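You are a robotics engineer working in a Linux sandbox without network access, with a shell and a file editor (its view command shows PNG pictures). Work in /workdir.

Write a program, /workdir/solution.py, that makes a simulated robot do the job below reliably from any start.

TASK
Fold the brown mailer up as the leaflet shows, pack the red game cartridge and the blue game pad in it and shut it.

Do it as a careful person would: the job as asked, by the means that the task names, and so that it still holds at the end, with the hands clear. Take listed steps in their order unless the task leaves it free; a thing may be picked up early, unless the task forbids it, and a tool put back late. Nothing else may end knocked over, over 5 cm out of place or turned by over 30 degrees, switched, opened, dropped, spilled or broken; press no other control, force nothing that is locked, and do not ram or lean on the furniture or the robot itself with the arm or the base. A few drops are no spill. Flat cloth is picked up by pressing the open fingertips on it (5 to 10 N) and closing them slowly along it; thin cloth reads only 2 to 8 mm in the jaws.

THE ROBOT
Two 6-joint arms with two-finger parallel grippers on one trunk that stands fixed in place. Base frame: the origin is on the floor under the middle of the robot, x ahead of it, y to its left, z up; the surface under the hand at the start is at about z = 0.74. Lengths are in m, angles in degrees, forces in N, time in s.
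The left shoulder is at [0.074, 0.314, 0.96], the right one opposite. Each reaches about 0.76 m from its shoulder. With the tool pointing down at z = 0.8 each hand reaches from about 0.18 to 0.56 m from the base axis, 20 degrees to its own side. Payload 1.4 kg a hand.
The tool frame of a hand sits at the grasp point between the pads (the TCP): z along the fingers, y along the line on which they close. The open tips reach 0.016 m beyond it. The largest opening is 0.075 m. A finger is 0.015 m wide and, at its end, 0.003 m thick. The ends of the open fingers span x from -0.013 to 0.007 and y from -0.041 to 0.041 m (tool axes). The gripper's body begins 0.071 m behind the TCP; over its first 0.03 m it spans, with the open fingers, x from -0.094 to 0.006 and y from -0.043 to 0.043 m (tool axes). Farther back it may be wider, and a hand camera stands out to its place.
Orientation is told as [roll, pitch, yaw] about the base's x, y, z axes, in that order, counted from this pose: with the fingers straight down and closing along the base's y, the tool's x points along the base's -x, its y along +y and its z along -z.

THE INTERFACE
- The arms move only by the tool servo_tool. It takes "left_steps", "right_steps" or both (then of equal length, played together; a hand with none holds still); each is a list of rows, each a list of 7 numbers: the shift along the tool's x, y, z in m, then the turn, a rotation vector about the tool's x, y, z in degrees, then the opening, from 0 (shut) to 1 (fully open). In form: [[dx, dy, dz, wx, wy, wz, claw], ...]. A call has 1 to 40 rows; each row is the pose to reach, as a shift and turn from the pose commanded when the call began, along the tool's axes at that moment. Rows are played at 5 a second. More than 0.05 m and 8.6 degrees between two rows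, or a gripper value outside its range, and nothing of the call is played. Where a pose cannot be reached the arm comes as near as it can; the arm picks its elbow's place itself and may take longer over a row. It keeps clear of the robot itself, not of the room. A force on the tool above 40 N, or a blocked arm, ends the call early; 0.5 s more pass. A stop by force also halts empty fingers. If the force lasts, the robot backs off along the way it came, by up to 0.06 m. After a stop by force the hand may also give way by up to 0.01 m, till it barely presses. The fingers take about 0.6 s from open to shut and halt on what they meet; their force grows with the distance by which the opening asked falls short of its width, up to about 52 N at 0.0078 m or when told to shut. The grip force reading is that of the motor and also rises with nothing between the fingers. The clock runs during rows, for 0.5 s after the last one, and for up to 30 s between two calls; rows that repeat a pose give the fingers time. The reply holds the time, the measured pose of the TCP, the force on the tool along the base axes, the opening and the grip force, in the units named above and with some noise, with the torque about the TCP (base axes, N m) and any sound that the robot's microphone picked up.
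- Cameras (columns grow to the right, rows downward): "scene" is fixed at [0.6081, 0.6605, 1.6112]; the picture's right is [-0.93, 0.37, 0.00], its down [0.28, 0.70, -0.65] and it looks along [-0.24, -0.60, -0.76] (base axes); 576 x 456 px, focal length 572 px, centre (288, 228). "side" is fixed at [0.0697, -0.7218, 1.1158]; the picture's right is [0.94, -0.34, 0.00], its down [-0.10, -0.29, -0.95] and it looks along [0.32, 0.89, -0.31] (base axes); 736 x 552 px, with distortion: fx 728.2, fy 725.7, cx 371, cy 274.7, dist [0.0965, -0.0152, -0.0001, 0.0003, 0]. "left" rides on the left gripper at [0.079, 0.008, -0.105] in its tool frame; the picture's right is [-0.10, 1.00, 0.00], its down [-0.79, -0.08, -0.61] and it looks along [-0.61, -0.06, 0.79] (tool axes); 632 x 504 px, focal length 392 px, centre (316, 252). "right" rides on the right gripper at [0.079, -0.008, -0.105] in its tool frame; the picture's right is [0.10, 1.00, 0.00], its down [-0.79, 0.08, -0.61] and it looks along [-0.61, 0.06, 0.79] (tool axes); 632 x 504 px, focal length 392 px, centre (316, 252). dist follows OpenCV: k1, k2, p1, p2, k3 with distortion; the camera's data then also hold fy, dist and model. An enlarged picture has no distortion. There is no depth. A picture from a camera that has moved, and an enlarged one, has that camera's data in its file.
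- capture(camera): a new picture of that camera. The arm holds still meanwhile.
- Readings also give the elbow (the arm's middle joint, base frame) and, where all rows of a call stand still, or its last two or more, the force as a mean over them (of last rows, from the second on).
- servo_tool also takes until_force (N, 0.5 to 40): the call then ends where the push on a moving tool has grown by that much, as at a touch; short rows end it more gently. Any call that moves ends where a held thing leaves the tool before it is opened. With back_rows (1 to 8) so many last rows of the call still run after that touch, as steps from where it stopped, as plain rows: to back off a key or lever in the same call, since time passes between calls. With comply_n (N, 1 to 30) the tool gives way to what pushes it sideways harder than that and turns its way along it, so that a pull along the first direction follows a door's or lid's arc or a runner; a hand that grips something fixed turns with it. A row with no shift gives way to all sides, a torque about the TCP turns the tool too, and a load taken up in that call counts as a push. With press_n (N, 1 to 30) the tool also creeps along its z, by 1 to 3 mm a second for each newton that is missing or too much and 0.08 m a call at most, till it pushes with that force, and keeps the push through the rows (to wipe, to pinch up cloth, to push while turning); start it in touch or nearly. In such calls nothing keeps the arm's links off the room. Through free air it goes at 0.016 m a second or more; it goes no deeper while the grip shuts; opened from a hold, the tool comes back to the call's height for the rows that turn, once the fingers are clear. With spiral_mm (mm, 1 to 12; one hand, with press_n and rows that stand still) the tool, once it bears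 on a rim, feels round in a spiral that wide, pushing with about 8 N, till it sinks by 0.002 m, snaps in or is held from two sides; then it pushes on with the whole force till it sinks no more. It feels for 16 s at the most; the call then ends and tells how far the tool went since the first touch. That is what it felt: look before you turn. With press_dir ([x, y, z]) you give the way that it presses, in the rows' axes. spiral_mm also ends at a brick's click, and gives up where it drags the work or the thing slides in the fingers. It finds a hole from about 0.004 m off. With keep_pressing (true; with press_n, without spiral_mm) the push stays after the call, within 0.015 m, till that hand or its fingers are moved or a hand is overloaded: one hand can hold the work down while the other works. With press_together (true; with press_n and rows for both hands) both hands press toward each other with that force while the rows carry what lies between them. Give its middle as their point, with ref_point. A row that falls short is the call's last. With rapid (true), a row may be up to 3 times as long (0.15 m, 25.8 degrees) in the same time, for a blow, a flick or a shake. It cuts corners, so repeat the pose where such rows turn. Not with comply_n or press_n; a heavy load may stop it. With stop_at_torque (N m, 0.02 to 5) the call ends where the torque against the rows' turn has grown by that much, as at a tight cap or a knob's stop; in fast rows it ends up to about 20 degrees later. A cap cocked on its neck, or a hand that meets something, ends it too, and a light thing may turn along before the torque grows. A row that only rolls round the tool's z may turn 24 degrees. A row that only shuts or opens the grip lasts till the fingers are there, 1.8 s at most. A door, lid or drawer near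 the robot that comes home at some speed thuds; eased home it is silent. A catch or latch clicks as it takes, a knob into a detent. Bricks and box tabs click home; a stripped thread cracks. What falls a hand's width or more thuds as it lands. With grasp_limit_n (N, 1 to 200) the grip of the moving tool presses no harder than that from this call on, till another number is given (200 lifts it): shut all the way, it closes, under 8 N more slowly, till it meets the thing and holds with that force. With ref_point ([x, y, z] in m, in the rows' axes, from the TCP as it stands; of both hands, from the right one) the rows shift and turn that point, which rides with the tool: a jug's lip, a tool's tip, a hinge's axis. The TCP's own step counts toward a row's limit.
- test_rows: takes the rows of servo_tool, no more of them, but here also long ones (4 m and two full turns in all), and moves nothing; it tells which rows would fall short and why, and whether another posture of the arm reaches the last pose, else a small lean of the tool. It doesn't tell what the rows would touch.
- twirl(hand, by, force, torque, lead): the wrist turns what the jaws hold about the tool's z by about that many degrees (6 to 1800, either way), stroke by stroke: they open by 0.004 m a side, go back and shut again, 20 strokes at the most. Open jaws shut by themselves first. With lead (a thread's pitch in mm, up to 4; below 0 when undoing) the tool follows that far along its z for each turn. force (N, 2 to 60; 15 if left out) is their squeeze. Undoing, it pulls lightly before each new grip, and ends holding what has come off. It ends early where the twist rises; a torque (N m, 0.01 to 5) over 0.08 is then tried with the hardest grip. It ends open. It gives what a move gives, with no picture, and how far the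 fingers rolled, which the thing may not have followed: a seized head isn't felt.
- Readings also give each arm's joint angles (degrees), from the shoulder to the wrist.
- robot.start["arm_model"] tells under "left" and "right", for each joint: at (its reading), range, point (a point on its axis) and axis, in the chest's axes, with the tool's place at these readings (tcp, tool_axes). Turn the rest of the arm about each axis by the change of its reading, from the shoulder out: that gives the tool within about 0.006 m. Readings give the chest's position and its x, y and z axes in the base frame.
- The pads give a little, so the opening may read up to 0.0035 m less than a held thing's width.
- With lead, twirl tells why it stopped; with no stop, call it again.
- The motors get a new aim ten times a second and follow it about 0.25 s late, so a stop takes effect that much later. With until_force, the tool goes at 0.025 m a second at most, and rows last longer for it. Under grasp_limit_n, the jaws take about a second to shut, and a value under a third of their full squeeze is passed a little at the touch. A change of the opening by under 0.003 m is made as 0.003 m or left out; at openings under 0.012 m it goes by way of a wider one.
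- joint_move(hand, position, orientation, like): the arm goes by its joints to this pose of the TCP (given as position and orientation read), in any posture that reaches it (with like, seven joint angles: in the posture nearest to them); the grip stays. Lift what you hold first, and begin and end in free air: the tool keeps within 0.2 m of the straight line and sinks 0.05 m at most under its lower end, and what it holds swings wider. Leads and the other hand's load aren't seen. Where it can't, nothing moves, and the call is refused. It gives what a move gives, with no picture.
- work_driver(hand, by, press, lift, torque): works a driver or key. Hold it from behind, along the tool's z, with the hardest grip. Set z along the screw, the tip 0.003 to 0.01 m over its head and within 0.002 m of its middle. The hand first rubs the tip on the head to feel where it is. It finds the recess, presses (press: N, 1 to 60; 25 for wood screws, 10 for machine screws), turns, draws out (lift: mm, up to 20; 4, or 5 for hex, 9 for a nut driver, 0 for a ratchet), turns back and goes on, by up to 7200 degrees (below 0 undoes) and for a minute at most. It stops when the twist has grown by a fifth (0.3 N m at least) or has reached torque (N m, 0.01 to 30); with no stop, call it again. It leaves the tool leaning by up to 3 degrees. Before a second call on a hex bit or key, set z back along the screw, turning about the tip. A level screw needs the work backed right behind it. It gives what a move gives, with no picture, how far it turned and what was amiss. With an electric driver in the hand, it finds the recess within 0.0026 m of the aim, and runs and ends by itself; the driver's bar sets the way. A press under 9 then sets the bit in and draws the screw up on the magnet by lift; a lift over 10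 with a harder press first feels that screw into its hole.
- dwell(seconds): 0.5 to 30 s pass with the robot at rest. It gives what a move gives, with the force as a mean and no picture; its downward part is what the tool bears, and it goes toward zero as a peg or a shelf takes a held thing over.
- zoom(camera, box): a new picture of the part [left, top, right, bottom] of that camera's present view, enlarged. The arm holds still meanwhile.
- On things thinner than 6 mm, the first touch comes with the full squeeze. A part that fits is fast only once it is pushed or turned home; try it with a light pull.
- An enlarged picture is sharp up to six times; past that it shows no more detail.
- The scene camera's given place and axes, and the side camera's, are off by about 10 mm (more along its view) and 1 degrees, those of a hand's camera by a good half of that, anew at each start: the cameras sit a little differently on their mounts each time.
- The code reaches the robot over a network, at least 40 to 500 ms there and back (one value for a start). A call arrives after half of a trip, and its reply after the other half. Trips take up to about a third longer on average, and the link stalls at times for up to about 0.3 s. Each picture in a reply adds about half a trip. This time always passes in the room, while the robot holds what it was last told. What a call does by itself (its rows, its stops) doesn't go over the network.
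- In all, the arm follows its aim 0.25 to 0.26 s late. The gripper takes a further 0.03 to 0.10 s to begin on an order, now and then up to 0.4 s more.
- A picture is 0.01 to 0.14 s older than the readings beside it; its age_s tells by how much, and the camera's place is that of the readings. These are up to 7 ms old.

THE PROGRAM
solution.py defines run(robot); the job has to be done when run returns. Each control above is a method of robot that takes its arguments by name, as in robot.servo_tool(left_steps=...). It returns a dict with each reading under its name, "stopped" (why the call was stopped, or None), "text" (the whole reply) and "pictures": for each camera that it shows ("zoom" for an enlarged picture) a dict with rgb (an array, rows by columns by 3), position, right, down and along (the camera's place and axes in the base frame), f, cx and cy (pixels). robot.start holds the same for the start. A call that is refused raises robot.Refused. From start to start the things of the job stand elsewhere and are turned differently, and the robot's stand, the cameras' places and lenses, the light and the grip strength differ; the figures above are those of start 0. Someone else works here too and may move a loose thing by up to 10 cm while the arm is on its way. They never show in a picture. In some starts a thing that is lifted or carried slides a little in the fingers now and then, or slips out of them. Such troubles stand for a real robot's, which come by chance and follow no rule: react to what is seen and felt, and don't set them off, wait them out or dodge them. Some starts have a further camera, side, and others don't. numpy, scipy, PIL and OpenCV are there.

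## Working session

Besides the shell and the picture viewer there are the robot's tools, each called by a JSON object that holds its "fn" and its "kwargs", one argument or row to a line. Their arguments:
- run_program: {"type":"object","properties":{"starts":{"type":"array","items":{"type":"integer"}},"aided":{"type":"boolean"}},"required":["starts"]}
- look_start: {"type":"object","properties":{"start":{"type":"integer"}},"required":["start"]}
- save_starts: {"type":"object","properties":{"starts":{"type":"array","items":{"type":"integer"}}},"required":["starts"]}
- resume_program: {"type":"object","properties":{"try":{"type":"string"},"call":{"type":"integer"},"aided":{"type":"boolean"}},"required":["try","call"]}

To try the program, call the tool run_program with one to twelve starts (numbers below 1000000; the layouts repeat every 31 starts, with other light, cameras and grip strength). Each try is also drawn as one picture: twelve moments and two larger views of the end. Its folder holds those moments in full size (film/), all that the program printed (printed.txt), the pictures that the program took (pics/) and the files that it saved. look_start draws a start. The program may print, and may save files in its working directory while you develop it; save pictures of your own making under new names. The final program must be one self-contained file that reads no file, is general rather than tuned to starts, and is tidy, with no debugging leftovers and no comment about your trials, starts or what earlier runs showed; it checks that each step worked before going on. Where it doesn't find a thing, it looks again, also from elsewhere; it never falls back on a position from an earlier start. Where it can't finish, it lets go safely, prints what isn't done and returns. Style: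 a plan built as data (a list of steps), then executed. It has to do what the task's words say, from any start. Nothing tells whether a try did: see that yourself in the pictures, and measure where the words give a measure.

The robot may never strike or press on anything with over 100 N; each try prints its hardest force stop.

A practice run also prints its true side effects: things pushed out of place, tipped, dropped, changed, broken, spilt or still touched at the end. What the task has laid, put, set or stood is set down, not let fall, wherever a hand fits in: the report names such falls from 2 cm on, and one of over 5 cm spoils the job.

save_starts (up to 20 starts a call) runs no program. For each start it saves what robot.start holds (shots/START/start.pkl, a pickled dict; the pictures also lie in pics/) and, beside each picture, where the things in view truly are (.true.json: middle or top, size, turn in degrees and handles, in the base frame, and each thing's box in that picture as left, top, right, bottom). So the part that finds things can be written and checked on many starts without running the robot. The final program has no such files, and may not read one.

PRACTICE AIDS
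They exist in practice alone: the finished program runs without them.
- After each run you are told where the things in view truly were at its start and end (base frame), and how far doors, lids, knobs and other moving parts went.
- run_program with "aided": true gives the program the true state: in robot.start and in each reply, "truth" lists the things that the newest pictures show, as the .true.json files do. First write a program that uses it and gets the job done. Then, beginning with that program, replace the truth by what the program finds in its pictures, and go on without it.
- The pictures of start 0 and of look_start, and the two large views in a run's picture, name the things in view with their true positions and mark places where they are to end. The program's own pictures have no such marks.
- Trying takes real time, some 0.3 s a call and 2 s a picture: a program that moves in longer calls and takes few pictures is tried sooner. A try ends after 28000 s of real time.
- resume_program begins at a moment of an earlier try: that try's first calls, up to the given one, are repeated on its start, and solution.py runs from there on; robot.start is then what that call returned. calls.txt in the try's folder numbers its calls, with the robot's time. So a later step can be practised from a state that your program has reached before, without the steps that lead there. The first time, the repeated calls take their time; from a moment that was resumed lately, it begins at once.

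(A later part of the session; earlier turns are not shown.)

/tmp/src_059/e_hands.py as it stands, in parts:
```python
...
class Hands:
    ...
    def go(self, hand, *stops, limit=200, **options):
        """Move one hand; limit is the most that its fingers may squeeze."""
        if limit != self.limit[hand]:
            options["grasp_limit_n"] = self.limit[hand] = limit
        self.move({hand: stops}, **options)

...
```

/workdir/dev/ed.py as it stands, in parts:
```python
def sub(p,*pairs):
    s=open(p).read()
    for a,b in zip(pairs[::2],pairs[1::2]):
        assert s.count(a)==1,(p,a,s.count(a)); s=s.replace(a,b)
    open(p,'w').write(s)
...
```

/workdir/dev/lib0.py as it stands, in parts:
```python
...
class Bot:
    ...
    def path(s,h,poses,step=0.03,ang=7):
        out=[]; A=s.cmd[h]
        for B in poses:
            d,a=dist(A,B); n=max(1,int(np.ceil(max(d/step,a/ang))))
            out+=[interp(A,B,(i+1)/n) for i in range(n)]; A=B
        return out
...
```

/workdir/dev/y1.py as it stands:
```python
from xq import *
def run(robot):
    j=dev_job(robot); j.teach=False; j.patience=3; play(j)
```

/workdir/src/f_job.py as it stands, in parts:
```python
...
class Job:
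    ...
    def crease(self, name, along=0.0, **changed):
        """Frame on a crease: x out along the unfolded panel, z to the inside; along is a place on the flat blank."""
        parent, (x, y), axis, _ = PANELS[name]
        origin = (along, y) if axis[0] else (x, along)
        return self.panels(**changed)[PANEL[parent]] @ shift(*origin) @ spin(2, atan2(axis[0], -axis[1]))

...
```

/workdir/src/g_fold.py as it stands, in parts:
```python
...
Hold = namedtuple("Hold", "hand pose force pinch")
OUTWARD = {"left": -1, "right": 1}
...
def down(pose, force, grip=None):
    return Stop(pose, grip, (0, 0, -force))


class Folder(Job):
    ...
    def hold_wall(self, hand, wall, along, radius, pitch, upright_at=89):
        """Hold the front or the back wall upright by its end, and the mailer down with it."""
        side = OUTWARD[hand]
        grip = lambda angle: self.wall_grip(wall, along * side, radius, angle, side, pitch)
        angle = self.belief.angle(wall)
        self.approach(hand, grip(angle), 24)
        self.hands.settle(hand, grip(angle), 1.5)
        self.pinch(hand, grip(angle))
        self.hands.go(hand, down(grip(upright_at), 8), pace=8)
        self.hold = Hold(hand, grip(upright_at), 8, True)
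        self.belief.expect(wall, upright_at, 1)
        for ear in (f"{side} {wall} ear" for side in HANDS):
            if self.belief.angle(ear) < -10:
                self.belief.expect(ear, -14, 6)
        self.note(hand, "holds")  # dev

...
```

```bash
cd /workdir && cat src/c_see.py src/d_belief.py
```

```text
from b_model import *

# ---------------------------------------------------------------- seeing


def camera_pose(picture):
    """The camera's pose as the robot tells it."""
    u, _, v = np.linalg.svd(np.array([picture["right"], picture["down"], picture["along"]]).T)
    m = shift(*np.multiply(picture["position"], 1000))
    m[:3, :3] = u @ v
    return m


def pixels(picture, points):
    """Pixel places of points that are given in the camera's frame."""
    depth = np.maximum(points[..., 2:], 1.0)
    return points[..., :2] / depth * picture["f"] + (picture["cx"] - 0.5, picture["cy"] - 0.5)


def sample(image, where):
    return cv2.remap(image, where.astype(np.float32), None, cv2.INTER_LINEAR, borderMode=cv2.BORDER_REPLICATE)


def ball_mask(picture, camera, balls, margin):
    """The part of a picture that is covered by balls."""
    mask = np.zeros(picture["rgb"].shape[:2], np.uint8)
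    points = place(inverse(camera), balls[:, :3])
    for point, radius in zip(points, balls[:, 3]):
        if point[2] > 30 and norm(point[:2]) < 1.3 * point[2] + radius:
            cv2.circle(mask, pixels(picture, point).astype(int).tolist(), int((radius + margin) * picture["f"] / point[2]), 1, -1)
    return mask > 0


def grown(mask, size):
    return cv2.dilate(mask.astype(np.uint8), np.ones((2 * size + 1,) * 2)) > 0


def robot_mask(rgb):
    """The robot's hands and the floor: large, dark and without colour."""
    level = np.percentile(rgb.max(2), 85)
    dark = (rgb.max(2) < 0.42 * level) & (abs(rgb[..., 0] - rgb[..., 2]) < 0.2 * rgb[..., 0] + 3)
    return grown(~grown(~dark, 4), 9)


def silhouette(picture, views, scale=1):
    """The part of a picture that the mailer covers; views take its panels into the camera's frame."""
    mask = np.zeros(np.array(picture["rgb"].shape[:2]) // scale, np.float32)
    for view, corners in zip(views, CORNERS):
        at = ((pixels(picture, place(view, corners)) + 0.5) / scale - 0.5).clip(-3000, 3000)
        cv2.fillConvexPoly(mask, cv2.convexHull(np.int32(at * 8)), 1, shift=3)
    return mask


def colour_cast(picture):
    """Logarithm of red over blue on the grey table, from a picture that shows much of it."""
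    rgb = cv2.blur(picture["rgb"].astype(np.float32), (5, 5)) + 6
    level = rgb.max(2)
    return np.percentile(np.log(rgb[..., 0] / rgb[..., 2])[(level > 0.5 * np.percentile(level, 90)) & (level < 252)], 25)


class View:
    """A picture, the pose of its camera, and what its colours tell; arms marks where the robot is in front."""

    def __init__(self, picture, camera, cast, arms):
        self.picture, self.camera, self.arms = picture, camera, arms
        rgb = cv2.GaussianBlur(picture["rgb"].astype(np.float32), (0, 0), 0.9)
        self.logs = np.log(rgb + 6) - np.float32([cast / 2, 0, -cast / 2])
        self.shade = np.dstack([np.log(rgb.mean(2) + 12), 3 * (rgb[..., 0] - rgb[..., 2]) / (rgb[..., 0] + rgb[..., 2] + 24)])
        self.hidden = self.arms | robot_mask(rgb) | grown(self.tinted(CARTRIDGE) | self.tinted(PAD), 3)
        self.card = np.clip((self.logs[..., 0] - self.logs[..., 2] - 0.2) / 0.12, -1, 1) * ~self.hidden

    def tinted(self, item, least=0.55):
        return self.logs @ item.tint > least

    def project(self, points):
        return pixels(self.picture, place(inverse(self.camera), points))

    def on_plane(self, at, z=TABLE):
        """The points of a level plane that show at pixels."""
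        rays = np.c_[(at - (self.picture["cx"], self.picture["cy"]) + 0.5) / self.picture["f"], np.ones(len(at))] @ self.camera[:3, :3].T
        return self.camera[:3, 3] + rays * (z - self.camera[2, 3]) / np.minimum(rays[:, 2:], -0.05)

    def blobs(self, mask, reach):
        """The pixels of the largest parts of a mask that lie on the table in front of the robot."""
        _, labels, stats, middles = cv2.connectedComponentsWithStats(mask.astype(np.uint8))
        x, y, _ = self.on_plane(middles).T
        return [np.argwhere(labels == i)[:, ::-1] for i in np.argsort(-stats[:, 4])
                if i and stats[i, 4] > 60 and 150 < x[i] < 900 and abs(y[i]) < reach][:3]

    def find_item(self, item):
        """Pose of an item that lies on the table in view, or None. Glare next to its colour may be part of it."""
        ways, corners = np.array([(cos(a), sin(a)) for a in range(0, 360, 15)]).T, item_corners(item)
        for seed in self.blobs(self.tinted(item), 620):
            middle = self.on_plane(seed.mean(0)[None], TABLE + item.height / 2)[0]
            per_mm = self.picture["f"] / norm(middle - self.camera[:3, 3])
            near = np.zeros(self.card.shape, np.uint8)
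            near = cv2.circle(near, seed.mean(0).astype(int).tolist(), int(item.length * per_mm), 1, -1) > 0
            glare = self.shade[..., 0] > np.percentile(self.shade[..., 0][near], 65) + 0.22
            for mask in (self.tinted(item, 0.25), self.tinted(item, 0.25) | glare):
                labels = cv2.connectedComponents(np.uint8(~grown(~grown(near & mask, 2), 2)))[1]
                blob = np.argwhere(labels == labels[seed[0, 1], seed[0, 0]])[:, ::-1]
                middle, extent = self.on_plane(blob.mean(0)[None], TABLE + item.height / 2)[0], (blob @ ways).max(0)
                misfit = lambda p: np.r_[(self.project(place(lying(*p[:3]), corners)) @ ways).max(0) + p[3] - extent, p[3]]
                fit = min((least_squares(misfit, (*middle[:2], yaw, 0), loss="cauchy") for yaw in (0, 45, 90, 135)), key=lambda fit: fit.cost)
                self.last = np.percentile(abs(fit.fun), 85) / per_mm, fit.x[3] / per_mm  # dev
                self.fit = fit.x, blob  # dev
                if np.percentile(abs(fit.fun), 85) < 1 + 1.2 * per_mm and abs(fit.x[3]) < 1.5 + 1.5 * per_mm:
                    return lying(*fit.x[:3])
        return None

    def find_mailer(self, frames, yaws, share=0.85):
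        """Place and heading at which panels with these frames best cover the brown of the picture, or None."""
        card, blobs = cv2.resize(self.card, None, fx=0.25, fy=0.25, interpolation=cv2.INTER_AREA), self.blobs(self.card > 0, 450)
        if not blobs:
            return None
        cover = lambda p: silhouette(self.picture, inverse(self.camera) @ lying(*p) @ frames, 4)
        score = lambda p: (cover(p) * card).sum()

        def climb(pose, steps):
            for step in steps:
                for _ in range(6):
                    tried = pose + step * np.vstack([np.zeros(3), np.diag([1, 1, 0.4]), -np.diag([1, 1, 0.4])])
                    best = np.argmax([score(p) for p in tried])
                    pose = tried[best]
                    if not best:
                        break
            return pose

        middle = self.on_plane(blobs[0]).mean(0)
        offset = np.mean([place(frame, corners).mean(0) for frame, corners in zip(frames, CORNERS)], 0)
        poses = sorted((climb(np.r_[(middle - place(spin(2, yaw), offset))[:2], yaw], [24]) for yaw in yaws), key=score)
        pose = max((climb(pose, (12, 6, 3)) for pose in poses[-3:]), key=score)
        mask = cover(pose)
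        covered = mask[(blobs[0][:, 1] // 4).clip(0, len(mask) - 1), blobs[0][:, 0] // 4].mean()
        self.last = covered, score(pose) / (mask * abs(card)).sum(), score(pose) / mask.sum()  # dev
        return pose if covered > share and score(pose) > 0.7 * (mask * abs(card)).sum() and score(pose) > 0.35 * mask.sum() else None

    def table_edge(self):
        """How far from the robot the table begins: the place where the dark floor ends."""
        xs = np.arange(140, 460, 2.0)
        at = self.project(np.array([[(x, self.camera[1, 3] + y, TABLE) for y in range(-140, 141, 10)] for x in xs]))
        bright, free = sample(self.shade[..., 0], at), sample(np.float32(self.arms), at) < 0.5
        rise = np.array([np.percentile(np.r_[0, (far - near)[both]], 60) * (both.sum() > 6)
                         for near, far, both in zip(bright, bright[8:], free[:-8] & free[8:])])
        rise = np.convolve(rise, np.ones(5) / 5, "same")
        return xs[4 + rise.argmax()] if rise.max() > 0.45 else 165.0


# Rim points in a picture: their numbers, places, normals and weights, and whether they are on the mailer's outline.
Edges = namedtuple("Edges", "rims at normal share outer")


def rim_points(views, rims, beside=0.0):
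    """Rim points in the camera's frame, for one set of views or for several."""
    frames = views[..., RIM_PANEL[rims], :3, :]
    return np.einsum("...nij,nj->...ni", frames[..., :3], RIM_POINT[rims] + beside) + frames[..., 3]


def rims_in_view(picture, views, angles, hidden, rims):
    """Those of the rim points that show in the picture."""
    eyes = -np.einsum("pij,pi->pj", views[:, :3, :3], views[:, :3, 3])
    toward = unit(eyes[RIM_PANEL[rims]] - RIM_POINT[rims])
    face, cut = toward[:, 2] * np.sign(RIM_POINT[rims, 2]), (toward * RIM_OUT[rims]).sum(1)
    bend = np.abs(np.r_[0, angles])[np.maximum(RIM_PANEL, RIM_BEYOND)[rims]]
    rims = rims[np.where(RIM_BEYOND[rims] < 0, (face > 0.05) | (cut > 0.15), (bend > 35) & (RIM_POINT[rims, 2] < 0) & (face > 0.05))]
    points = rim_points(views, rims)
    at = pixels(picture, points)
    keep = (points[:, 2] > 50) & (at > 6).all(1) & (at < np.array(hidden.shape[::-1]) - 7).all(1)
    keep[keep] = ~hidden[at[keep, 1].astype(int), at[keep, 0].astype(int)]
    rims, rays, panels = rims[keep], np.einsum("ni,pij->pnj", points[keep], views[:, :3, :3]), np.arange(len(views))[:, None]
    part = (np.array([-0.4, 0.4])[:, None, None] * CARD - eyes[:, None, 2]) / (rays[..., 2] + 1e-9)
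    hit = panel_at(eyes[:, None] + part[..., None] * rays) == panels
    return rims[~(hit & (part > 0) & (part < 0.995) & (RIM_PANEL[rims] != panels)).any((0, 1))]


def edges_of(picture, rims, views, cover=None):
    """Edges of rim points. With the part that the mailer covers, normals on its outline point outward."""
    at = pixels(picture, rim_points(views, rims))
    along = pixels(picture, rim_points(views, rims, np.cross(RIM_OUT[rims], (0, 0, 1)))) - at
    normal, side = unit(along)[:, ::-1] * (1, -1), np.zeros(len(rims))
    if cover is not None:
        side = np.round(sample(cover, at[:, None] + normal[:, None] * [[-2], [2]]) @ (1, -1))
    return Edges(rims, at, normal * np.where(side < 0, -1, 1)[:, None], np.clip(norm(along) / 2, 0.1, 1), side != 0)


def edge_slopes(picture, edges, nudged):
    """How far each of the nudged views shifts the edges across, for a nudge of one."""
    return ((pixels(picture, rim_points(nudged, edges.rims)) - edges.at) * edges.normal).sum(2).T / 0.01


def across(edges, offsets):
    return edges.at[:, None] + offsets[:, None] * edges.normal[:, None]


def edge_strength(view, edges, offsets):
    """For each point, how clearly (0 to 1) an edge runs along it at each offset across it."""
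    spots = across(edges, np.arange(offsets[0] - 1, offsets[-1] + 1.01, 0.5))
    along = (edges.normal[:, ::-1] * (1, -1))[:, None]
    profile = sum(sample(view.shade, spots + k * along) for k in (-3, -1.5, 0, 1.5, 3)) / 5
    rise = norm(profile[:, 4:] - profile[:, :-4])
    return rise ** 2 / (rise ** 2 + 0.1 ** 2) * (sample(view.hidden.astype(np.float32), spots[:, 2:-2]) < 0.5)


def outline_strength(view, edges, offsets, width):
    """For each point, how clearly (0 to 1) card gives way to table at each offset across it."""
    n = int(2 * width)
    total = np.cumsum(sample(view.card, across(edges, np.arange(offsets[0] - n / 2, offsets[-1] + n / 2 + 0.01, 0.5))), axis=1)
    inside, outside = (total[:, n:-n] - total[:, :-2 * n]) / n, (total[:, 2 * n:] - total[:, n:-n]) / n
    return np.clip((inside - outside) / 2, 0, 1)


# Outline of one finger as its camera sees it, from the middle of its pad: ends, points, way out.
FINGER_EDGES = [((6, 2.85, 14), (6, 7.08, -10), 12, (0, 1, 0)), ((6.1, 8.99, -16), (6.1, 19.01, -40), 12, (0, 1, 0)),
                ((-8, -0.17, 12), (-20.43, 0, -2), 8, (0, -1, 0)), ((-20.43, 0, -2), (-45.61, 1.75, -30), 12, (0, -1, 0)),
                ((6, 0.6, 15.9), (6, 1.8, 15.9), 3, (0, 0, 1))]
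CAMERA_MOUNT = {hand: np.array([[-0.0977 * s, -0.7872, -0.6091, 79.4], [0.9952, -0.0772 * s, -0.0598 * s, 7.8 * s],
                                [0, -0.6118, 0.7909, -104.8], [0, 0, 0, 1]]) for hand, s in SIDE.items()}


def fit_mount(picture, hand, opening):
    """Where the hand's camera really sits on the tool, from the outline of the open fingers."""
    rows = [(np.add(a, (0, opening / 2, 0)) + np.subtract(b, a) * (k + 0.5) / n, unit(np.subtract(b, a)), out)
            for a, b, n, out in FINGER_EDGES for k in range(n)]
    points, along, out = (np.vstack([v, v * (1, -1, 1)]) for v in map(np.array, zip(*rows)))
    bright = cv2.GaussianBlur(np.log(picture["rgb"].max(2) + 25.0).astype(np.float32), (0, 0), 0.8)

    def seen(error, extra=0.0):
        return pixels(picture, place(inverse(CAMERA_MOUNT[hand] @ motion(error)), points + extra))

    error = np.zeros(6)
    normal = unit(seen(error, along) - seen(error))[:, ::-1] * (1, -1)
    normal *= np.sign((normal * (seen(error, out) - seen(error))).sum(1))[:, None]
    slopes = np.array([seen(step) - seen(error) for step in np.eye(6)])
    grid = np.mgrid[-12:12.1:1, -12:12.1:1, -16:16.1:2].reshape(3, -1).T
    tried = seen(error) + np.einsum("gk,knc->gnc", grid, slopes[:3])
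    score = np.clip(sample(bright, tried + 2.5 * normal) - sample(bright, tried - 2.5 * normal), -0.3, 0.3).sum(1)
    error[:3] = grid[score.argmax()]
    prior = np.diag(1 / np.array([8, 8, 10, 0.3, 0.3, 0.3]) ** 2)
    for reach in (7, 5, 3, 2, 2):
        offsets = np.arange(-reach, reach + 0.01, 0.25)
        spots = seen(error)[:, None] + offsets[:, None] * normal[:, None]
        rise = sample(bright, spots + 0.5 * normal[:, None]) - sample(bright, spots - 0.5 * normal[:, None])
        miss = offsets[rise.argmax(1)]
        weight = (rise.max(1) > 0.04) / (1 + (3 * miss / reach) ** 2) ** 2
        jac = np.array([((seen(error + step) - seen(error)) * normal).sum(1) for step in np.eye(6)]).T
        error = error + np.linalg.solve(jac.T * weight @ jac + prior, jac.T * weight @ miss - prior @ error)
    return CAMERA_MOUNT[hand] @ motion(error), np.mean((abs(miss) <= 0.75) & (weight > 0))
from c_see import *

# ---------------------------------------------------------------- what is known of the mailer and the arms

POSE, ANGLES, PLAY = slice(0, 6), slice(6, 22), slice(22, 28)
ARM = {"left": slice(28, 45), "right": slice(45, 62)}
ARM_SPREAD = [1.5, 1.0, 1.0, 2.5, 2.5, 2.5, 2, 2, 2, 0.3, 0.3, 0.6, 0.6, 0.6, 0.15, 0.15, 0.15]
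JOINT_SAG = np.array([0, 0.04, 0.12, 0.35, 0.6, 0.6])
FITS = 0.65


def crease_index(crease):
    return ANGLES.start + CREASES.index(crease)


def gravity_sag(hand, q):
    """How far the arm's own weight bends each joint beyond its reading."""
    frames = arm_frames(hand, q)
    spots = np.array([f[:3, 3] for f in frames[2:5]] + [place(frames[6], (-30, 0, -80))]) / 1000
    weights = np.outer([10.5, 6.4, 3.9, 6.9], (0, 0, -1))
    return JOINT_SAG * [np.cross(spots - f[:3, 3] / 1000, weights)[max(j - 2, 0) + (j > 1) - (j == 5):].sum(0) @ f[:3, axis]
                        for j, (f, (_, axis)) in enumerate(zip(frames, LINKS))]


class Belief:
    """Mean and covariance of the mailer's pose, its crease angles and the errors of both arms."""

    def __init__(self, mounts):
        self.mounts, self.nudged = mounts, None
        self.scans = {}  # dev
        self.x = np.zeros(62)
        self.cov = np.diag(np.r_[np.zeros(28), ARM_SPREAD, ARM_SPREAD] ** 2)

    def mailer(self, x=None):
        p = (self.x if x is None else x)[POSE]
        return shift(p[0], p[1], TABLE + p[3]) @ spin(2, p[2]) @ spin(0, p[4]) @ spin(1, p[5])

    def angle(self, crease):
        return self.x[crease_index(crease)]

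    def doubt(self, crease):
        return np.sqrt(np.diag(self.cov)[crease_index(crease)])

    def _base_error(self, hand, x):
        return arm_base(hand) @ motion([*x[ARM[hand]][6:11], 0]) @ inverse(arm_base(hand))

    def true_tool(self, hand, reading):
        q = joints_for(hand, reading)[0]
        return self._tool(hand, q + gravity_sag(hand, q), self.x)

    def _tool(self, hand, q, x):
        return self._base_error(hand, x) @ arm_frames(hand, q + x[ARM[hand]][:6] + x[PLAY])[-1]

    def _camera(self, hand, q, x):
        return self._tool(hand, q, x) @ self.mounts[hand] @ motion(x[ARM[hand]][11:])

    def command_for(self, hand, tool):
        """The reading at which the tool truly has this pose, and the room to the arm's limits there."""
        q = joints_for(hand, inverse(self._base_error(hand, self.x)) @ tool)[0]
        reading = arm_frames(hand, q - gravity_sag(hand, q) - self.x[ARM[hand]][:6])[-1]
        return reading, min(joints_for(hand, reading)[1], joints_for(hand, tool)[1])

    def loosen(self, index, spread, value=None):
        """Forget what was known of one number."""
        self.cov[index, :] = self.cov[:, index] = 0
        self.cov[index, index] = spread ** 2
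        if value is not None:
            self.x[index] = value

    def expect(self, crease, angle, spread):
        self.loosen(crease_index(crease), spread, angle)

    def put(self, pose, distance, angle):
        """Forget where the mailer was: it lies about at this place and heading."""
        for index, (value, spread) in enumerate(zip(pose, (distance, distance, angle))):
            self.loosen(index, spread, value)

    def jostle(self, distance, angle, bend=1.0):
        """The mailer may have shifted, turned and bent by about this much."""
        self.cov[:22, :22] += np.diag(np.r_[distance, distance, angle, 0, 0, 0, [bend] * len(CREASES)] ** 2)

    def _views(self, hand, q, x):
        """Poses that take each panel from the flat blank into the camera's frame."""
        return inverse(self._camera(hand, q, x)) @ self.mailer(x) @ panel_frames(x[ANGLES])

    def worth(self, picture, camera, hidden, wanted):
        """How well a picture from this camera pose would tell the wanted numbers of the state."""
        views = inverse(camera) @ self.mailer() @ panel_frames(self.x[ANGLES])
        rims = rims_in_view(picture, views, self.x[ANGLES], hidden, np.arange(0, len(RIM_PANEL), 3))
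        if len(rims) < 20:
            return -np.inf
        if self.nudged is None or (self.nudged[0] != self.x).any():
            self.nudged = self.x.copy(), np.array([self.mailer(x) @ panel_frames(x[ANGLES]) for x in self.x + 0.01 * np.eye(62)[:22]])
        edges = edges_of(picture, rims, views, silhouette(picture, views))
        jac = edge_slopes(picture, edges, inverse(camera) @ self.nudged[1])
        information = jac.T * (edges.share * np.where(edges.outer, 0.03, np.where(RIM_BEYOND[rims] < 0, 0.006, 0.003))) @ jac
        spread = np.maximum(np.diag(self.cov)[:22], 1e-4)
        spread[wanted] = np.maximum(spread[wanted], 25)
        return -np.log(np.diag(np.linalg.inv(information + np.diag(1 / spread)))[wanted] + 0.3).mean()

    def see(self, view, hand, reading, doubtful=()):
        """Fit the mailer to a view of a hand's camera; doubtful creases are tried at every angle.

        Gives the share of the outline that fits, or None if too little shows. A poor fit changes nothing."""
        q = joints_for(hand, reading)[0]
        q = q + gravity_sag(hand, q)
        for index in range(PLAY.start, PLAY.stop):
            self.loosen(index, 0.15, 0.0)
        before, guess = (self.x.copy(), self.cov.copy()), self.x.copy()
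        if doubtful:
            sure = np.flatnonzero(~np.isin(RIM_PANEL, sum(map(carried_by, doubtful), [])))
            guess = self._fit(view, hand, q, guess, sure, (10, 5, 2.5, 0))[0]
            for crease in doubtful:
                index = crease_index(crease)
                guess[index] = self._best_angle(view, hand, q, guess, crease)
                self.expect(crease, guess[index], 3)
        rims = np.arange(len(RIM_PANEL))
        x, cov, quality = self._fit(view, hand, q, guess, rims, (2.5, 0, 0, 0) if doubtful else (10, 5, 2.5, 0, 0, 0))
        for _ in range(2):
            if quality and quality < 0.92:
                again = self._fit(view, hand, q, x, rims, (20, 10, 5, 2.5, 0, 0, 0))
                if (again[2] or 0) < quality + 0.02:
                    break
                x, cov, quality = again
        self.x, self.cov = (x, cov) if quality and quality > FITS else before
        self.x[PLAY] = 0
        return quality

    def _best_angle(self, view, hand, q, x, crease):
        """The angle of a crease at which its panels best explain the brown and the edges of the picture."""
        index, x, scores = crease_index(crease), x.copy(), []
        own = np.flatnonzero(np.isin(RIM_PANEL, carried_by(crease)))
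        angles, card = np.arange(-40, 141, 2.5), cv2.resize(view.card, None, fx=0.5, fy=0.5, interpolation=cv2.INTER_AREA)
        for x[index] in angles:
            views = self._views(hand, q, x)
            rims = rims_in_view(view.picture, views, x[ANGLES], view.hidden, own)
            score = (silhouette(view.picture, views, 2) * card).sum() / 40
            if len(rims):
                edges = edges_of(view.picture, rims, views)
                score += edges.share @ (edge_strength(view, edges, np.arange(-2, 2.1, 0.5)).max(1) - 0.45)
            scores.append(score)
        unlikely = np.minimum((angles - self.x[index]) ** 2 / (self.cov[index, index] + 4), 10)
        self.scans[crease] = angles, np.array(scores), unlikely  # dev
        return angles[np.argmax(scores - unlikely)]

    def _fit(self, view, hand, q, guess, rims, blurs):
        """Mean, covariance and quality after these rims are laid on the picture's edges, from coarse to fine."""
        values, vectors = np.linalg.eigh(self.cov)
        vectors, sizes = vectors[:, values > 1e-8], np.sqrt(values[values > 1e-8])
        root, z = vectors * sizes, (guess - self.x) @ vectors / sizes
        own = np.r_[0:28, ARM[hand]]
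        own = own[np.diag(self.cov)[own] > 1e-8]
        for blur in blurs:
            x = self.x + root @ z
            views = self._views(hand, q, x)
            shown = rims_in_view(view.picture, views, x[ANGLES], view.hidden, rims)
            edges = len(shown) and edges_of(view.picture, shown, views, silhouette(view.picture, views))
            if not edges or edges.outer.sum() < 15:
                return guess, self.cov, None
            jac = edge_slopes(view.picture, edges, np.array([self._views(hand, q, x + 0.01 * np.eye(62)[i]) for i in own])) @ root[own]
            reach = 4 if not blur else int(min(7 * blur, 3 * norm(jac).max()) + 4)
            offsets = np.arange(-reach, reach + 0.01, 0.5)
            outline = outline_strength(view, edges, offsets, max(2 * blur, 3))
            if blur:
                z = self._scan(z, jac[edges.outer], (outline * edges.share[:, None])[edges.outer], offsets, blur)
            else:
                strength = edge_strength(view, edges, offsets) * np.where(edges.outer[:, None], np.clip(2 * outline, 0, 1), 0.6)
                z, information, found = self._settle(z, jac, strength, edges.share, offsets)
        self.last = dict(edges=edges, found=found, rims=shown, views=self._views(hand, q, self.x + root @ z))  # dev
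        return self.x + root @ z, root @ np.linalg.solve(information, root.T), found[edges.outer].mean()

    @staticmethod
    def _scan(z, jac, strength, offsets, blur):
        """Search along the ways in which the picture can differ most from what is expected."""
        ways = [way for way in np.linalg.eigh(jac.T @ jac)[1].T[::-1][:12] if np.percentile(abs(jac @ way), 98) > 0.4 * blur]
        rows, step = np.arange(len(jac)), np.zeros_like(z)
        for way in ways * 3:
            span = min(3.5, offsets[-1] / np.percentile(abs(jac @ way), 98))
            tried = step + np.linspace(-span, span, 41)[:, None] * way
            index = np.clip(np.round((tried @ jac.T - offsets[0]) * 2), 0, len(offsets) - 1).astype(int)
            step = tried[np.argmax(strength[rows, index].sum(1) - 0.5 * ((z + tried) ** 2).sum(1))]
        return z + step

    @staticmethod
    def _settle(z, jac, strength, share, offsets):
        """Least squares on the nearest edge to each rim point."""
        inner = strength[:, 1:-1]
        peaks = (inner >= strength[:, :-2]) & (inner > strength[:, 2:])
        best = np.argmax(inner * peaks * np.exp(-(offsets[1:-1] / 2.5) ** 2), axis=1) + 1
        rows = np.arange(len(best))
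        before, top, after = (strength[rows, best + k] for k in (-1, 0, 1))
        miss = offsets[best] + 0.25 * np.clip((before - after) / (before - 2 * top + after - 1e-9), -1, 1)
        step = np.zeros_like(z)
        for _ in range(4):
            weight = peaks[rows, best - 1] * (top > 0.15) * top * share / (1 + ((miss - jac @ step) / 1.5) ** 2) ** 2 / 2.5 ** 2
            information = jac.T * weight @ jac + np.eye(len(z))
            step = np.linalg.solve(information, jac.T * weight @ miss - z)
        return z + step, information, (weight > 0) & (abs(miss - jac @ step) < 2)
```

```bash
cd /workdir && python3 - <<'E'
import sys; sys.path.insert(0,'dev')
from ed import *
sub('src/g_fold.py','''        """Hold the front or the back wall upright by its end, and the mailer down with it."""
        side = OUTWARD[hand]
''','''        """Hold the front or the back wall upright by its end, and the mailer down with it if the table is under it."""
        side, weight = OUTWARD[hand], 8 if self.crease(wall)[0, 3] > self.edge else 1
''','''        self.hands.go(hand, down(grip(upright_at), 8), pace=8)
        self.hold = Hold(hand, grip(upright_at), 8, True)''','''        self.hands.go(hand, down(grip(upright_at), weight), pace=8)
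        self.hold = Hold(hand, grip(upright_at), weight, True)''')
E
(./run.sh dev/dry2.py 22 11 & ./run.sh dev/dry2.py 22 3 & ./run.sh dev/dry2.py 22 27 & wait); python3 dev/mk.py xq.py y1.py; cat dev/xq.py
```

```text
11 [517. -23. 129.] t=939 pics=64 cpu=33 ['red(30, -8, 90)', 'blu(50, -28, 0)', 'red(10, -5, 0)', 'blu(10, -5, 0)'] 
27 [ 454.   10. -149.] t=905 pics=62 cpu=33 ['red(10, -5, 0)', 'blu(10, -5, 0)', 'red(10, -5, 0)', 'blu(10, -5, 0)'] 
3 [354. 161.  25.] t=883 pics=61 cpu=34 ['blu(10, -5, 0)', 'red(10, -5, 0)', 'blu(10, -5, 0)'] 
2115 lines
from j_plan import *
import pickle, os, time, json
say=print
def print(*a,**k):
    with open('log.txt','a') as f: say(*a,file=f)
np.set_printoptions(precision=1, suppress=True, linewidth=220)
TN={'front wall':'front','back wall':'back','tuck flap':'flap','left lid wing':'left wing','right lid wing':'right wing'}
def short(n): return ''.join(w[0].upper() if w in('left','right') else w[:3] for w in n.split())
class Spy:
    def __init__(s,robot,n=0):
        s.r=robot; s.start=robot.start; s.Refused=robot.Refused; s.n=s.n0=n; s.ang={}; s.things={}; s.t=0; s.note(robot.start)
    def note(s,r):
        s.fresh=set(); s.t=r.get('time_s',s.t)
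        for t in r.get('truth',[]):
            if 'now' in t:
                if t['name'].startswith('brown mailer'): k=TN.get(t['name'][13:],t['name'][13:]); s.ang[k]=t['now']; s.fresh.add(k)
            else: s.things[t['name']]=t; s.fresh.add(t['name'])
        snd=[l for l in r.get('text','').split('\n') if l.strip() and not re.match(r'time_s|(left|right)_(mean|pos|ori|con|ft_|ope|gri|joi|elb)|chest|(left|right) joints allow|truth|stops so far|taken|Picture|picture',l)]
        if snd and s.n>s.n0: print('   TEXT',s.n,[l[:200] for l in snd])
    def __getattr__(s,k):
        f=getattr(s.r,k)
        def g(*a,**kw):
            r=f(*a,**kw); s.n+=1; s.note(r); return r
        return g
    def pose(s):
        t=s.things.get('brown mailer'); return t and np.array([t['centre'][0]*1000,t['centre'][1]*1000,t['yaw']])
def pd(a,b): d=a-b; d[2]=wrap(d[2]); return d
class Dev(Worker):
    last={}; teach=False; offset=None; looks=0
    def note(j,h,tag,K=None,pt=(0,0,TIP)):
        a=j.robot.ang; t=j.robot.things.get('brown mailer'); s=''
        if K is not None:
            P,F=j.hands.bearing(h); p=place(inverse(K)@P,pt); F=F@K[:3,:3]; b=atan2(p[2],p[0])
            s=f'r{np.hypot(p[0],p[2]):.0f} b{b:.0f} y{p[1]:.0f} Fr{F[0]*cos(b)+F[2]*sin(b):.1f} Ft{F[2]*cos(b)-F[0]*sin(b):.1f} '
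        if t: a={**a,'x':t['centre'][0]*1000,'y':t['centre'][1]*1000,'yaw':t['yaw'],'tilt':t['tilt']}
        ch={k:v for k,v in a.items() if abs(v-j.last.get(k,0))>0.9}; j.last={**j.last,**ch}
        print(f'  #{j.robot.n} {tag} {s}op{j.hands.opening(h):.1f} |',' '.join(f'{short(k)} {v:g}' for k,v in ch.items()))
    def view(j,camera):
        v=super().view(camera); fi=v.find_item; spy=j.robot
        pickle.dump(dict(n=spy.n,hand=camera,camera=v.camera,cast=j.casts[camera],arms=np.packbits(v.arms),reading=j.hands.reading(camera) if camera in HANDS else None,x=j.belief.x.copy(),cov=j.belief.cov.astype('f8'),mounts=j.belief.mounts,ang=dict(spy.ang),fresh=spy.fresh,things=spy.things,offset=j.offset,step=j.step),open(f'view{spy.n:03d}.pkl','wb'))
        def logged(item):
            v.last=None; w=fi(item); t=spy.things.get(item.name)
            print(f'  item#{spy.n} {camera} {item.name[:3]}',v.last and np.array(v.last),None if w is None else w[:2,3],'' if w is None or not t else f'err {np.r_[w[:2,3]-np.multiply(t["centre"][:2],1000),wrap(2*(atan2(w[1,0],w[0,0])-t["yaw"]-90))/2]}')
            return w
        v.find_item=logged
        return v
    def attempt(j,step):
        try: super().attempt(step)
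        except Shifted: print('  shifted'); raise
    def hook(j):
        see=j.belief.see
        def logged(view,hand,reading,doubtful=()):
            b,spy=j.belief,j.robot; x0=b.x.copy(); q=see(view,hand,reading,doubtful); j.looks+=1
            open(f'see{spy.n:03d}.json','w').write(json.dumps(list(doubtful)))
            tp=spy.pose(); e=None if tp is None or 'brown mailer' not in spy.fresh else pd(b.x[:3],tp)
            ok=bool(q and q>FITS); s=''
            for c in CREASES:
                bad=c in spy.fresh and abs(b.angle(c)-spy.ang[c])>5
                if c in doubtful or bad: s+=f' {short(c)} {x0[crease_index(c)]:.0f}>{b.angle(c):.0f}~{b.doubt(c):.1f}({spy.ang.get(c)}{"" if c in spy.fresh else "?"}){"!" if bad else ""}'
                if bad and j.teach and (ok or c not in doubtful) and abs(b.angle(c)-spy.ang[c])>8: b.expect(c,spy.ang[c],1)
            if e is not None and ok:
                if j.offset is not None and j.step>0 and (norm((e-j.offset)[:2])>4.5 or abs((e-j.offset)[2])>2.5):
                    s+=' POSE!'
                    if j.teach: b.x[:3]=b.x[:3]-e+j.offset
                else: j.offset=e if j.offset is None or j.step==0 else 0.7*j.offset+0.3*e
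            print(f'  see#{spy.n} {hand[0]} q{q and round(q,2)} d{b.x[:3]-x0[:3]} e{e}{s}')
            return q
        j.belief.see=logged
    def state(j):
        s=j.robot; t=s.things.get('brown mailer')
        return f'{t and s.pose()} '+' '.join(f'{short(k)} {v:.0f}{"" if k in s.fresh else "?"}' for k,v in s.ang.items() if abs(v)>1.5)
    def save(j):
        s=j.robot
        pickle.dump(dict(job=dict(casts=j.casts,edge=j.edge,worker=j.worker,home=j.home,clicks_before=j.clicks_before,leeway=2.0,failures=0,offset=j.offset,step=j.step),hold=j.hold and tuple(j.hold),holding=[k for k,p in enumerate(PLAN) if p.hold is j.holding][0],places={k.name:v for k,v in j.places.items()},
            lens={h:{**s.start['pictures'][h],'rgb':np.zeros((504,632,1),np.uint8)} for h in HANDS},mounts=j.belief.mounts,x=j.belief.x,cov=j.belief.cov,sent=j.hands.sent,clicks=j.hands.clicks,grip=j.hands.grip,reply={k:v for k,v in j.hands.reply.items() if k not in('pictures','truth')},ang=s.ang,things=s.things),open(f'ck{s.n}.pkl','wb'))
def dev_job(robot,src=None,call_=None):
    spy=Spy(robot,call_ or 0)
    if src:
        ck=pickle.load(open(f'/workdir/runs/{src}/ck{call_}.pkl','rb'))
        spy.start={**ck['reply'],'pictures':ck['lens']}
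        j=Dev.__new__(Dev); j.__dict__.update(ck['job']); j.hold=ck['hold'] and Hold(*ck['hold']); j.holding=PLAN[ck['holding']].hold; j.carried=None
        j.places={i:ck['places'][i.name] for i in (CARTRIDGE,PAD) if i.name in ck['places']}
        j.robot=spy; j.belief=Belief(ck['mounts']); j.belief.x,j.belief.cov=ck['x'],ck['cov']
        j.hands=Hands(spy,j.belief); j.hands.sent,j.hands.grip=ck['sent'],ck['grip'];  j.hands.clicks=ck.get("clicks",0); spy.ang={**ck['ang'],**spy.ang}; spy.things={**ck['things'],**spy.things}
    else: j=Dev(spy); j.step=0
    j.hook(); return j
def play(j,until=99,most=4):
    t0=time.process_time(); end='ok'
    try:
        while j.step<min(until,len(PLAN)):
            j.carry_out(PLAN[j.step]); j.step+=1; j.save()
            print(f'== {j.step-1} {PLAN[j.step-1].name} ck{j.robot.n} t={j.robot.t:.0f} cpu={time.process_time()-t0:.0f}',j.state(),f'edge {j.edge}'*(j.step==1),flush=True)
        if j.step==len(PLAN): j.withdraw(); j.hands.snap('scene')
    except Exception as e:
        import traceback; end=f'FAILED {PLAN[min(j.step,len(PLAN)-1)].name}: {e!r}'
        if not isinstance(e,Trouble): print(traceback.format_exc())
    print('END',end,j.step,j.state()); say(end[:70],j.step)
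```

{"fn": "run_program", "kwargs": {
  "starts": [104,135,114,143,144,120,128,141,117,124,125,126],
  "aided": true
}}

```text
start 104: the program ran to its end; ended at 129 s after 60 calls; force stops 0; side effects: none; picture: runs/062_start104/film.png
truly, at the start (base frame, m): brown mailer middle [0.517, -0.023, 0.741], turned 129.0 degrees; red game cartridge middle [0.653, 0.237, 0.748], turned -9.0 degrees; brown mailer inside top [0.514, -0.025, 0.743], turned 129.0 degrees; blue game pad middle [0.764, -0.232, 0.748], turned -73.0 degrees; brown mailer tuck flap middle [0.341, -0.166, 0.741], turned to -0.0 degrees (shut 90.0, open 0.0); brown mailer left lid wing middle [0.456, -0.192, 0.741], turned to 0.0 degrees (shut 90.0, open 0.0); brown mailer right inner wall middle [0.405, 0.114, 0.741], turned to 0.0 degrees (shut 90.0, open 0.0)
truly, at the end (base frame, m): brown mailer middle [0.517, -0.023, 0.741], turned 129.0 degrees; red game cartridge middle [0.546, 0.331, 0.748], turned 0.0 degrees; brown mailer inside top [0.514, -0.025, 0.743], turned 129.0 degrees; blue game pad middle [0.829, -0.231, 0.748], turned -103.0 degrees; brown mailer left inner wall middle [0.628, -0.159, 0.741], turned to -0.0 degrees (shut 90.0, open 0.0); brown mailer left wall top middle [0.609, -0.135, 0.741], turned to -0.0 degrees (shut 90.0, open 0.0); brown mailer left outer wall middle [0.588, -0.11, 0.741], turned to -0.0 degrees (shut 90.0, open 0.0); brown mailer left front ear middle [0.64, -0.052, 0.741], turned to -0.0 degrees (shut 90.0, open 0.0); brown mailer left back ear middle [0.522, -0.149, 0.741], turned to 0.0 degrees (shut 90.0, open 0.0); brown mailer left lid wing middle [0.456, -0.192, 0.741], turned to 0.0 degrees (shut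 90.0, open 0.0); brown mailer front wall middle [0.577, 0.027, 0.741], turned to 0.0 degrees (shut 90.0, open 0.0); brown mailer right inner wall middle [0.405, 0.114, 0.741], turned to 0.0 degrees (shut 90.0, open 0.0); brown mailer back wall middle [0.456, -0.072, 0.741], turned to -0.0 degrees (shut 90.0, open 0.0); brown mailer right wall top middle [0.425, 0.09, 0.741], turned to -0.0 degrees (shut 90.0, open 0.0); brown mailer lid middle [0.397, -0.12, 0.741], turned to -0.0 degrees (shut 90.0, open 0.0); brown mailer right outer wall middle [0.446, 0.065, 0.741], turned to -0.0 degrees (shut 90.0, open 0.0)
truly, parts that move: brown mailer tuck flap turns from 90 (shut) to 0 (open) degrees: -0 at the start, -0 to -0 on the way, -0 at the end; brown mailer left lid wing turns from 90 (shut) to 0 (open) degrees: 0 at the start, 0 to 0 on the way, 0 at the end; brown mailer right inner wall turns from 90 (shut) to 0 (open) degrees: 0 at the start, 0 to 0 on the way, 0 at the end; brown mailer right wall top turns from 90 (shut) to 0 (open) degrees: -0 at the start, -0 to -0 on the way, -0 at the end; brown mailer right outer wall turns from 90 (shut) to 0 (open) degrees: -0 at the start, -0 to -0 on the way, -0 at the end; brown mailer right front ear turns from 90 (shut) to 0 (open) degrees: -0 at the start, -0 to -0 on the way, -0 at the end; brown mailer right back ear turns from 90 (shut) to 0 (open) degrees: 0 at the start, 0 to 0 on the way, 0 at the end; brown mailer right lid wing turns from 90 (shut) to 0 (open) degrees: 0 at the start, 0 to 0 on the way, 0 at the end
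FAILED clear the pad away: Trouble('the right hand cannot reach [ 766. 2

start 135: the program ran to its end; ended at 1121 s after 529 calls; force stops 0; side effects: none; picture: runs/062_start135/film.png
truly, at the start (base frame, m): brown mailer middle [0.517, -0.023, 0.741], turned 129.0 degrees; red game cartridge middle [0.653, 0.237, 0.748], turned -9.0 degrees; brown mailer inside top [0.514, -0.025, 0.743], turned 129.0 degrees; blue game pad middle [0.764, -0.232, 0.748], turned -73.0 degrees; brown mailer left lid wing middle [0.456, -0.192, 0.741], turned to 0.0 degrees (shut 90.0, open 0.0); brown mailer tuck flap middle [0.341, -0.166, 0.741], turned to -0.0 degrees (shut 90.0, open 0.0); brown mailer right inner wall middle [0.405, 0.114, 0.741], turned to 0.0 degrees (shut 90.0, open 0.0)
truly, at the end (base frame, m): brown mailer middle [0.427, 0.003, 0.741], turned -90.0 degrees; red game cartridge middle [0.437, -0.006, 0.751], turned 179.0 degrees; brown mailer inside top [0.431, 0.003, 0.743], turned -90.0 degrees; blue game pad middle [0.425, 0.004, 0.767], turned 0.0 degrees; brown mailer left wall top middle [0.426, 0.083, 0.799], turned to 90.9 degrees (shut 90.0, open 0.0); brown mailer left front ear middle [0.398, 0.083, 0.769], turned to 89.4 degrees (shut 90.0, open 0.0); brown mailer left outer wall middle [0.426, 0.087, 0.771], turned to 89.5 degrees (shut 90.0, open 0.0); brown mailer right wall top middle [0.427, -0.077, 0.799], turned to 92.5 degrees (shut 90.0, open 0.0); brown mailer right front ear middle [0.399, -0.077, 0.769], turned to 89.4 degrees (shut 90.0, open 0.0); brown mailer left inner wall middle [0.426, 0.08, 0.771], turned to 88.4 degrees (shut 90.0, open 0.0); brown mailer left lid wing middle [0.428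, 0.073, 0.776], turned to 95.4 degrees (shut 90.0, open 0.0); brown mailer right outer wall middle [0.427, -0.08, 0.771], turned to 89.5 degrees (shut 90.0, open 0.0); brown mailer left back ear middle [0.454, 0.083, 0.769], turned to 89.4 degrees (shut 90.0, open 0.0); brown mailer right inner wall middle [0.427, -0.073, 0.771], turned to 86.8 degrees (shut 90.0, open 0.0); brown mailer right lid wing middle [0.428, -0.067, 0.776], turned to 95.4 degrees (shut 90.0, open 0.0); brown mailer right back ear middle [0.454, -0.077, 0.769], turned to 89.4 degrees (shut 90.0, open 0.0)
truly, parts that move: brown mailer left lid wing turns from 90 (shut) to 0 (open) degrees: 0 at the start, 0 to 162 on the way, 95.4 at the end; brown mailer tuck flap turns from 90 (shut) to 0 (open) degrees: -0 at the start, -0.1 to 128.2 on the way, 88.1 at the end; brown mailer right inner wall turns from 90 (shut) to 0 (open) degrees: 0 at the start, 0 to 111.1 on the way, 86.8 at the end; brown mailer right wall top turns from 90 (shut) to 0 (open) degrees: -0 at the start, -0 to 99.5 on the way, 92.5 at the end; brown mailer right outer wall turns from 90 (shut) to 0 (open) degrees: -0 at the start, -1.3 to 90.4 on the way, 89.5 at the end; brown mailer right front ear turns from 90 (shut) to 0 (open) degrees: -0 at the start, -45.5 to 147.9 on the way, 89.4 at the end; brown mailer right back ear turns from 90 (shut) to 0 (open) degrees: 0 at the start, 0 to 147.5 on the way, 89.4 at the end; brown mailer right lid wing turns from 90 (shut) to 0 (open) degrees: 0 at the start, 0 to 161.8 on the way, 95.4 at the end
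ok 22

start 114: the program ran to its end; ended at 1168 s after 510 calls; force stops 0; side effects: none; picture: runs/062_start114/film.png
truly, at the start (base frame, m): brown mailer middle [0.489, -0.01, 0.741], turned 168.0 degrees; red game cartridge middle [0.323, 0.312, 0.748], turned 149.0 degrees; brown mailer inside top [0.488, -0.014, 0.743], turned 168.0 degrees; blue game pad middle [0.477, -0.34, 0.748], turned -41.0 degrees; brown mailer tuck flap middle [0.442, -0.232, 0.741], turned to -0.0 degrees (shut 90.0, open 0.0); folded yellow t-shirt middle [0.536, 0.725, 0.771], turned -89.0 degrees; brown mailer right lid wing middle [0.366, -0.142, 0.741], turned to 0.0 degrees (shut 90.0, open 0.0); folded yellow t-shirt middle [0.528, 0.717, 0.75], turned -91.0 degrees; brown mailer lid middle [0.457, -0.161, 0.741], turned to -0.0 degrees (shut 90.0, open 0.0)
truly, at the end (base frame, m): brown mailer middle [0.384, 0.023, 0.741], turned -88.0 degrees; red game cartridge middle [0.394, 0.017, 0.751], turned 4.0 degrees; brown mailer inside top [0.388, 0.023, 0.743], turned -88.0 degrees; blue game pad middle [0.385, 0.022, 0.767], turned 4.0 degrees; brown mailer left wall top middle [0.381, 0.103, 0.8], turned to 83.1 degrees (shut 90.0, open 0.0); brown mailer left front ear middle [0.353, 0.102, 0.769], turned to 89.4 degrees (shut 90.0, open 0.0); brown mailer right wall top middle [0.387, -0.057, 0.8], turned to 88.6 degrees (shut 90.0, open 0.0); brown mailer left outer wall middle [0.381, 0.107, 0.771], turned to 89.6 degrees (shut 90.0, open 0.0); brown mailer right front ear middle [0.359, -0.058, 0.769], turned to 89.4 degrees (shut 90.0, open 0.0); brown mailer left inner wall middle [0.381, 0.099, 0.772], turned to 96.2 degrees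 (shut 90.0, open 0.0); brown mailer right outer wall middle [0.387, -0.06, 0.771], turned to 89.5 degrees (shut 90.0, open 0.0); brown mailer left lid wing middle [0.383, 0.093, 0.776], turned to 95.6 degrees (shut 90.0, open 0.0); brown mailer left back ear middle [0.408, 0.104, 0.769], turned to 89.4 degrees (shut 90.0, open 0.0); brown mailer right inner wall middle [0.387, -0.053, 0.771], turned to 90.7 degrees (shut 90.0, open 0.0); brown mailer right lid wing middle [0.388, -0.047, 0.776], turned to 95.6 degrees (shut 90.0, open 0.0); brown mailer right back ear middle [0.414, -0.056, 0.769], turned to 89.4 degrees (shut 90.0, open 0.0)
truly, parts that move: brown mailer tuck flap turns from 90 (shut) to 0 (open) degrees: -0 at the start, -0 to 128.2 on the way, 88.1 at the end; brown mailer right lid wing turns from 90 (shut) to 0 (open) degrees: 0 at the start, 0 to 162 on the way, 95.6 at the end; brown mailer lid turns from 90 (shut) to 0 (open) degrees: -0 at the start, -6.6 to 91.5 on the way, 91.5 at the end; brown mailer right front ear turns from 90 (shut) to 0 (open) degrees: -0 at the start, -43.9 to 145.8 on the way, 89.4 at the end; brown mailer right inner wall turns from 90 (shut) to 0 (open) degrees: -0 at the start, -0 to 110.4 on the way, 90.7 at the end; brown mailer right wall top turns from 90 (shut) to 0 (open) degrees: -0 at the start, -0 to 99.1 on the way, 88.6 at the end; brown mailer right outer wall turns from 90 (shut) to 0 (open) degrees: -0 at the start, -0.1 to 90.4 on the way, 89.5 at the end; brown mailer front wall turns from 90 (shut) to 0 (open) degrees: 0 at the start, 0 to 152.4 on the way, 89.1 at the end
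ok 22

start 143: the program ran to its end; ended at 1154 s after 501 calls; force stops 0; side effects: none; picture: runs/062_start143/film.png
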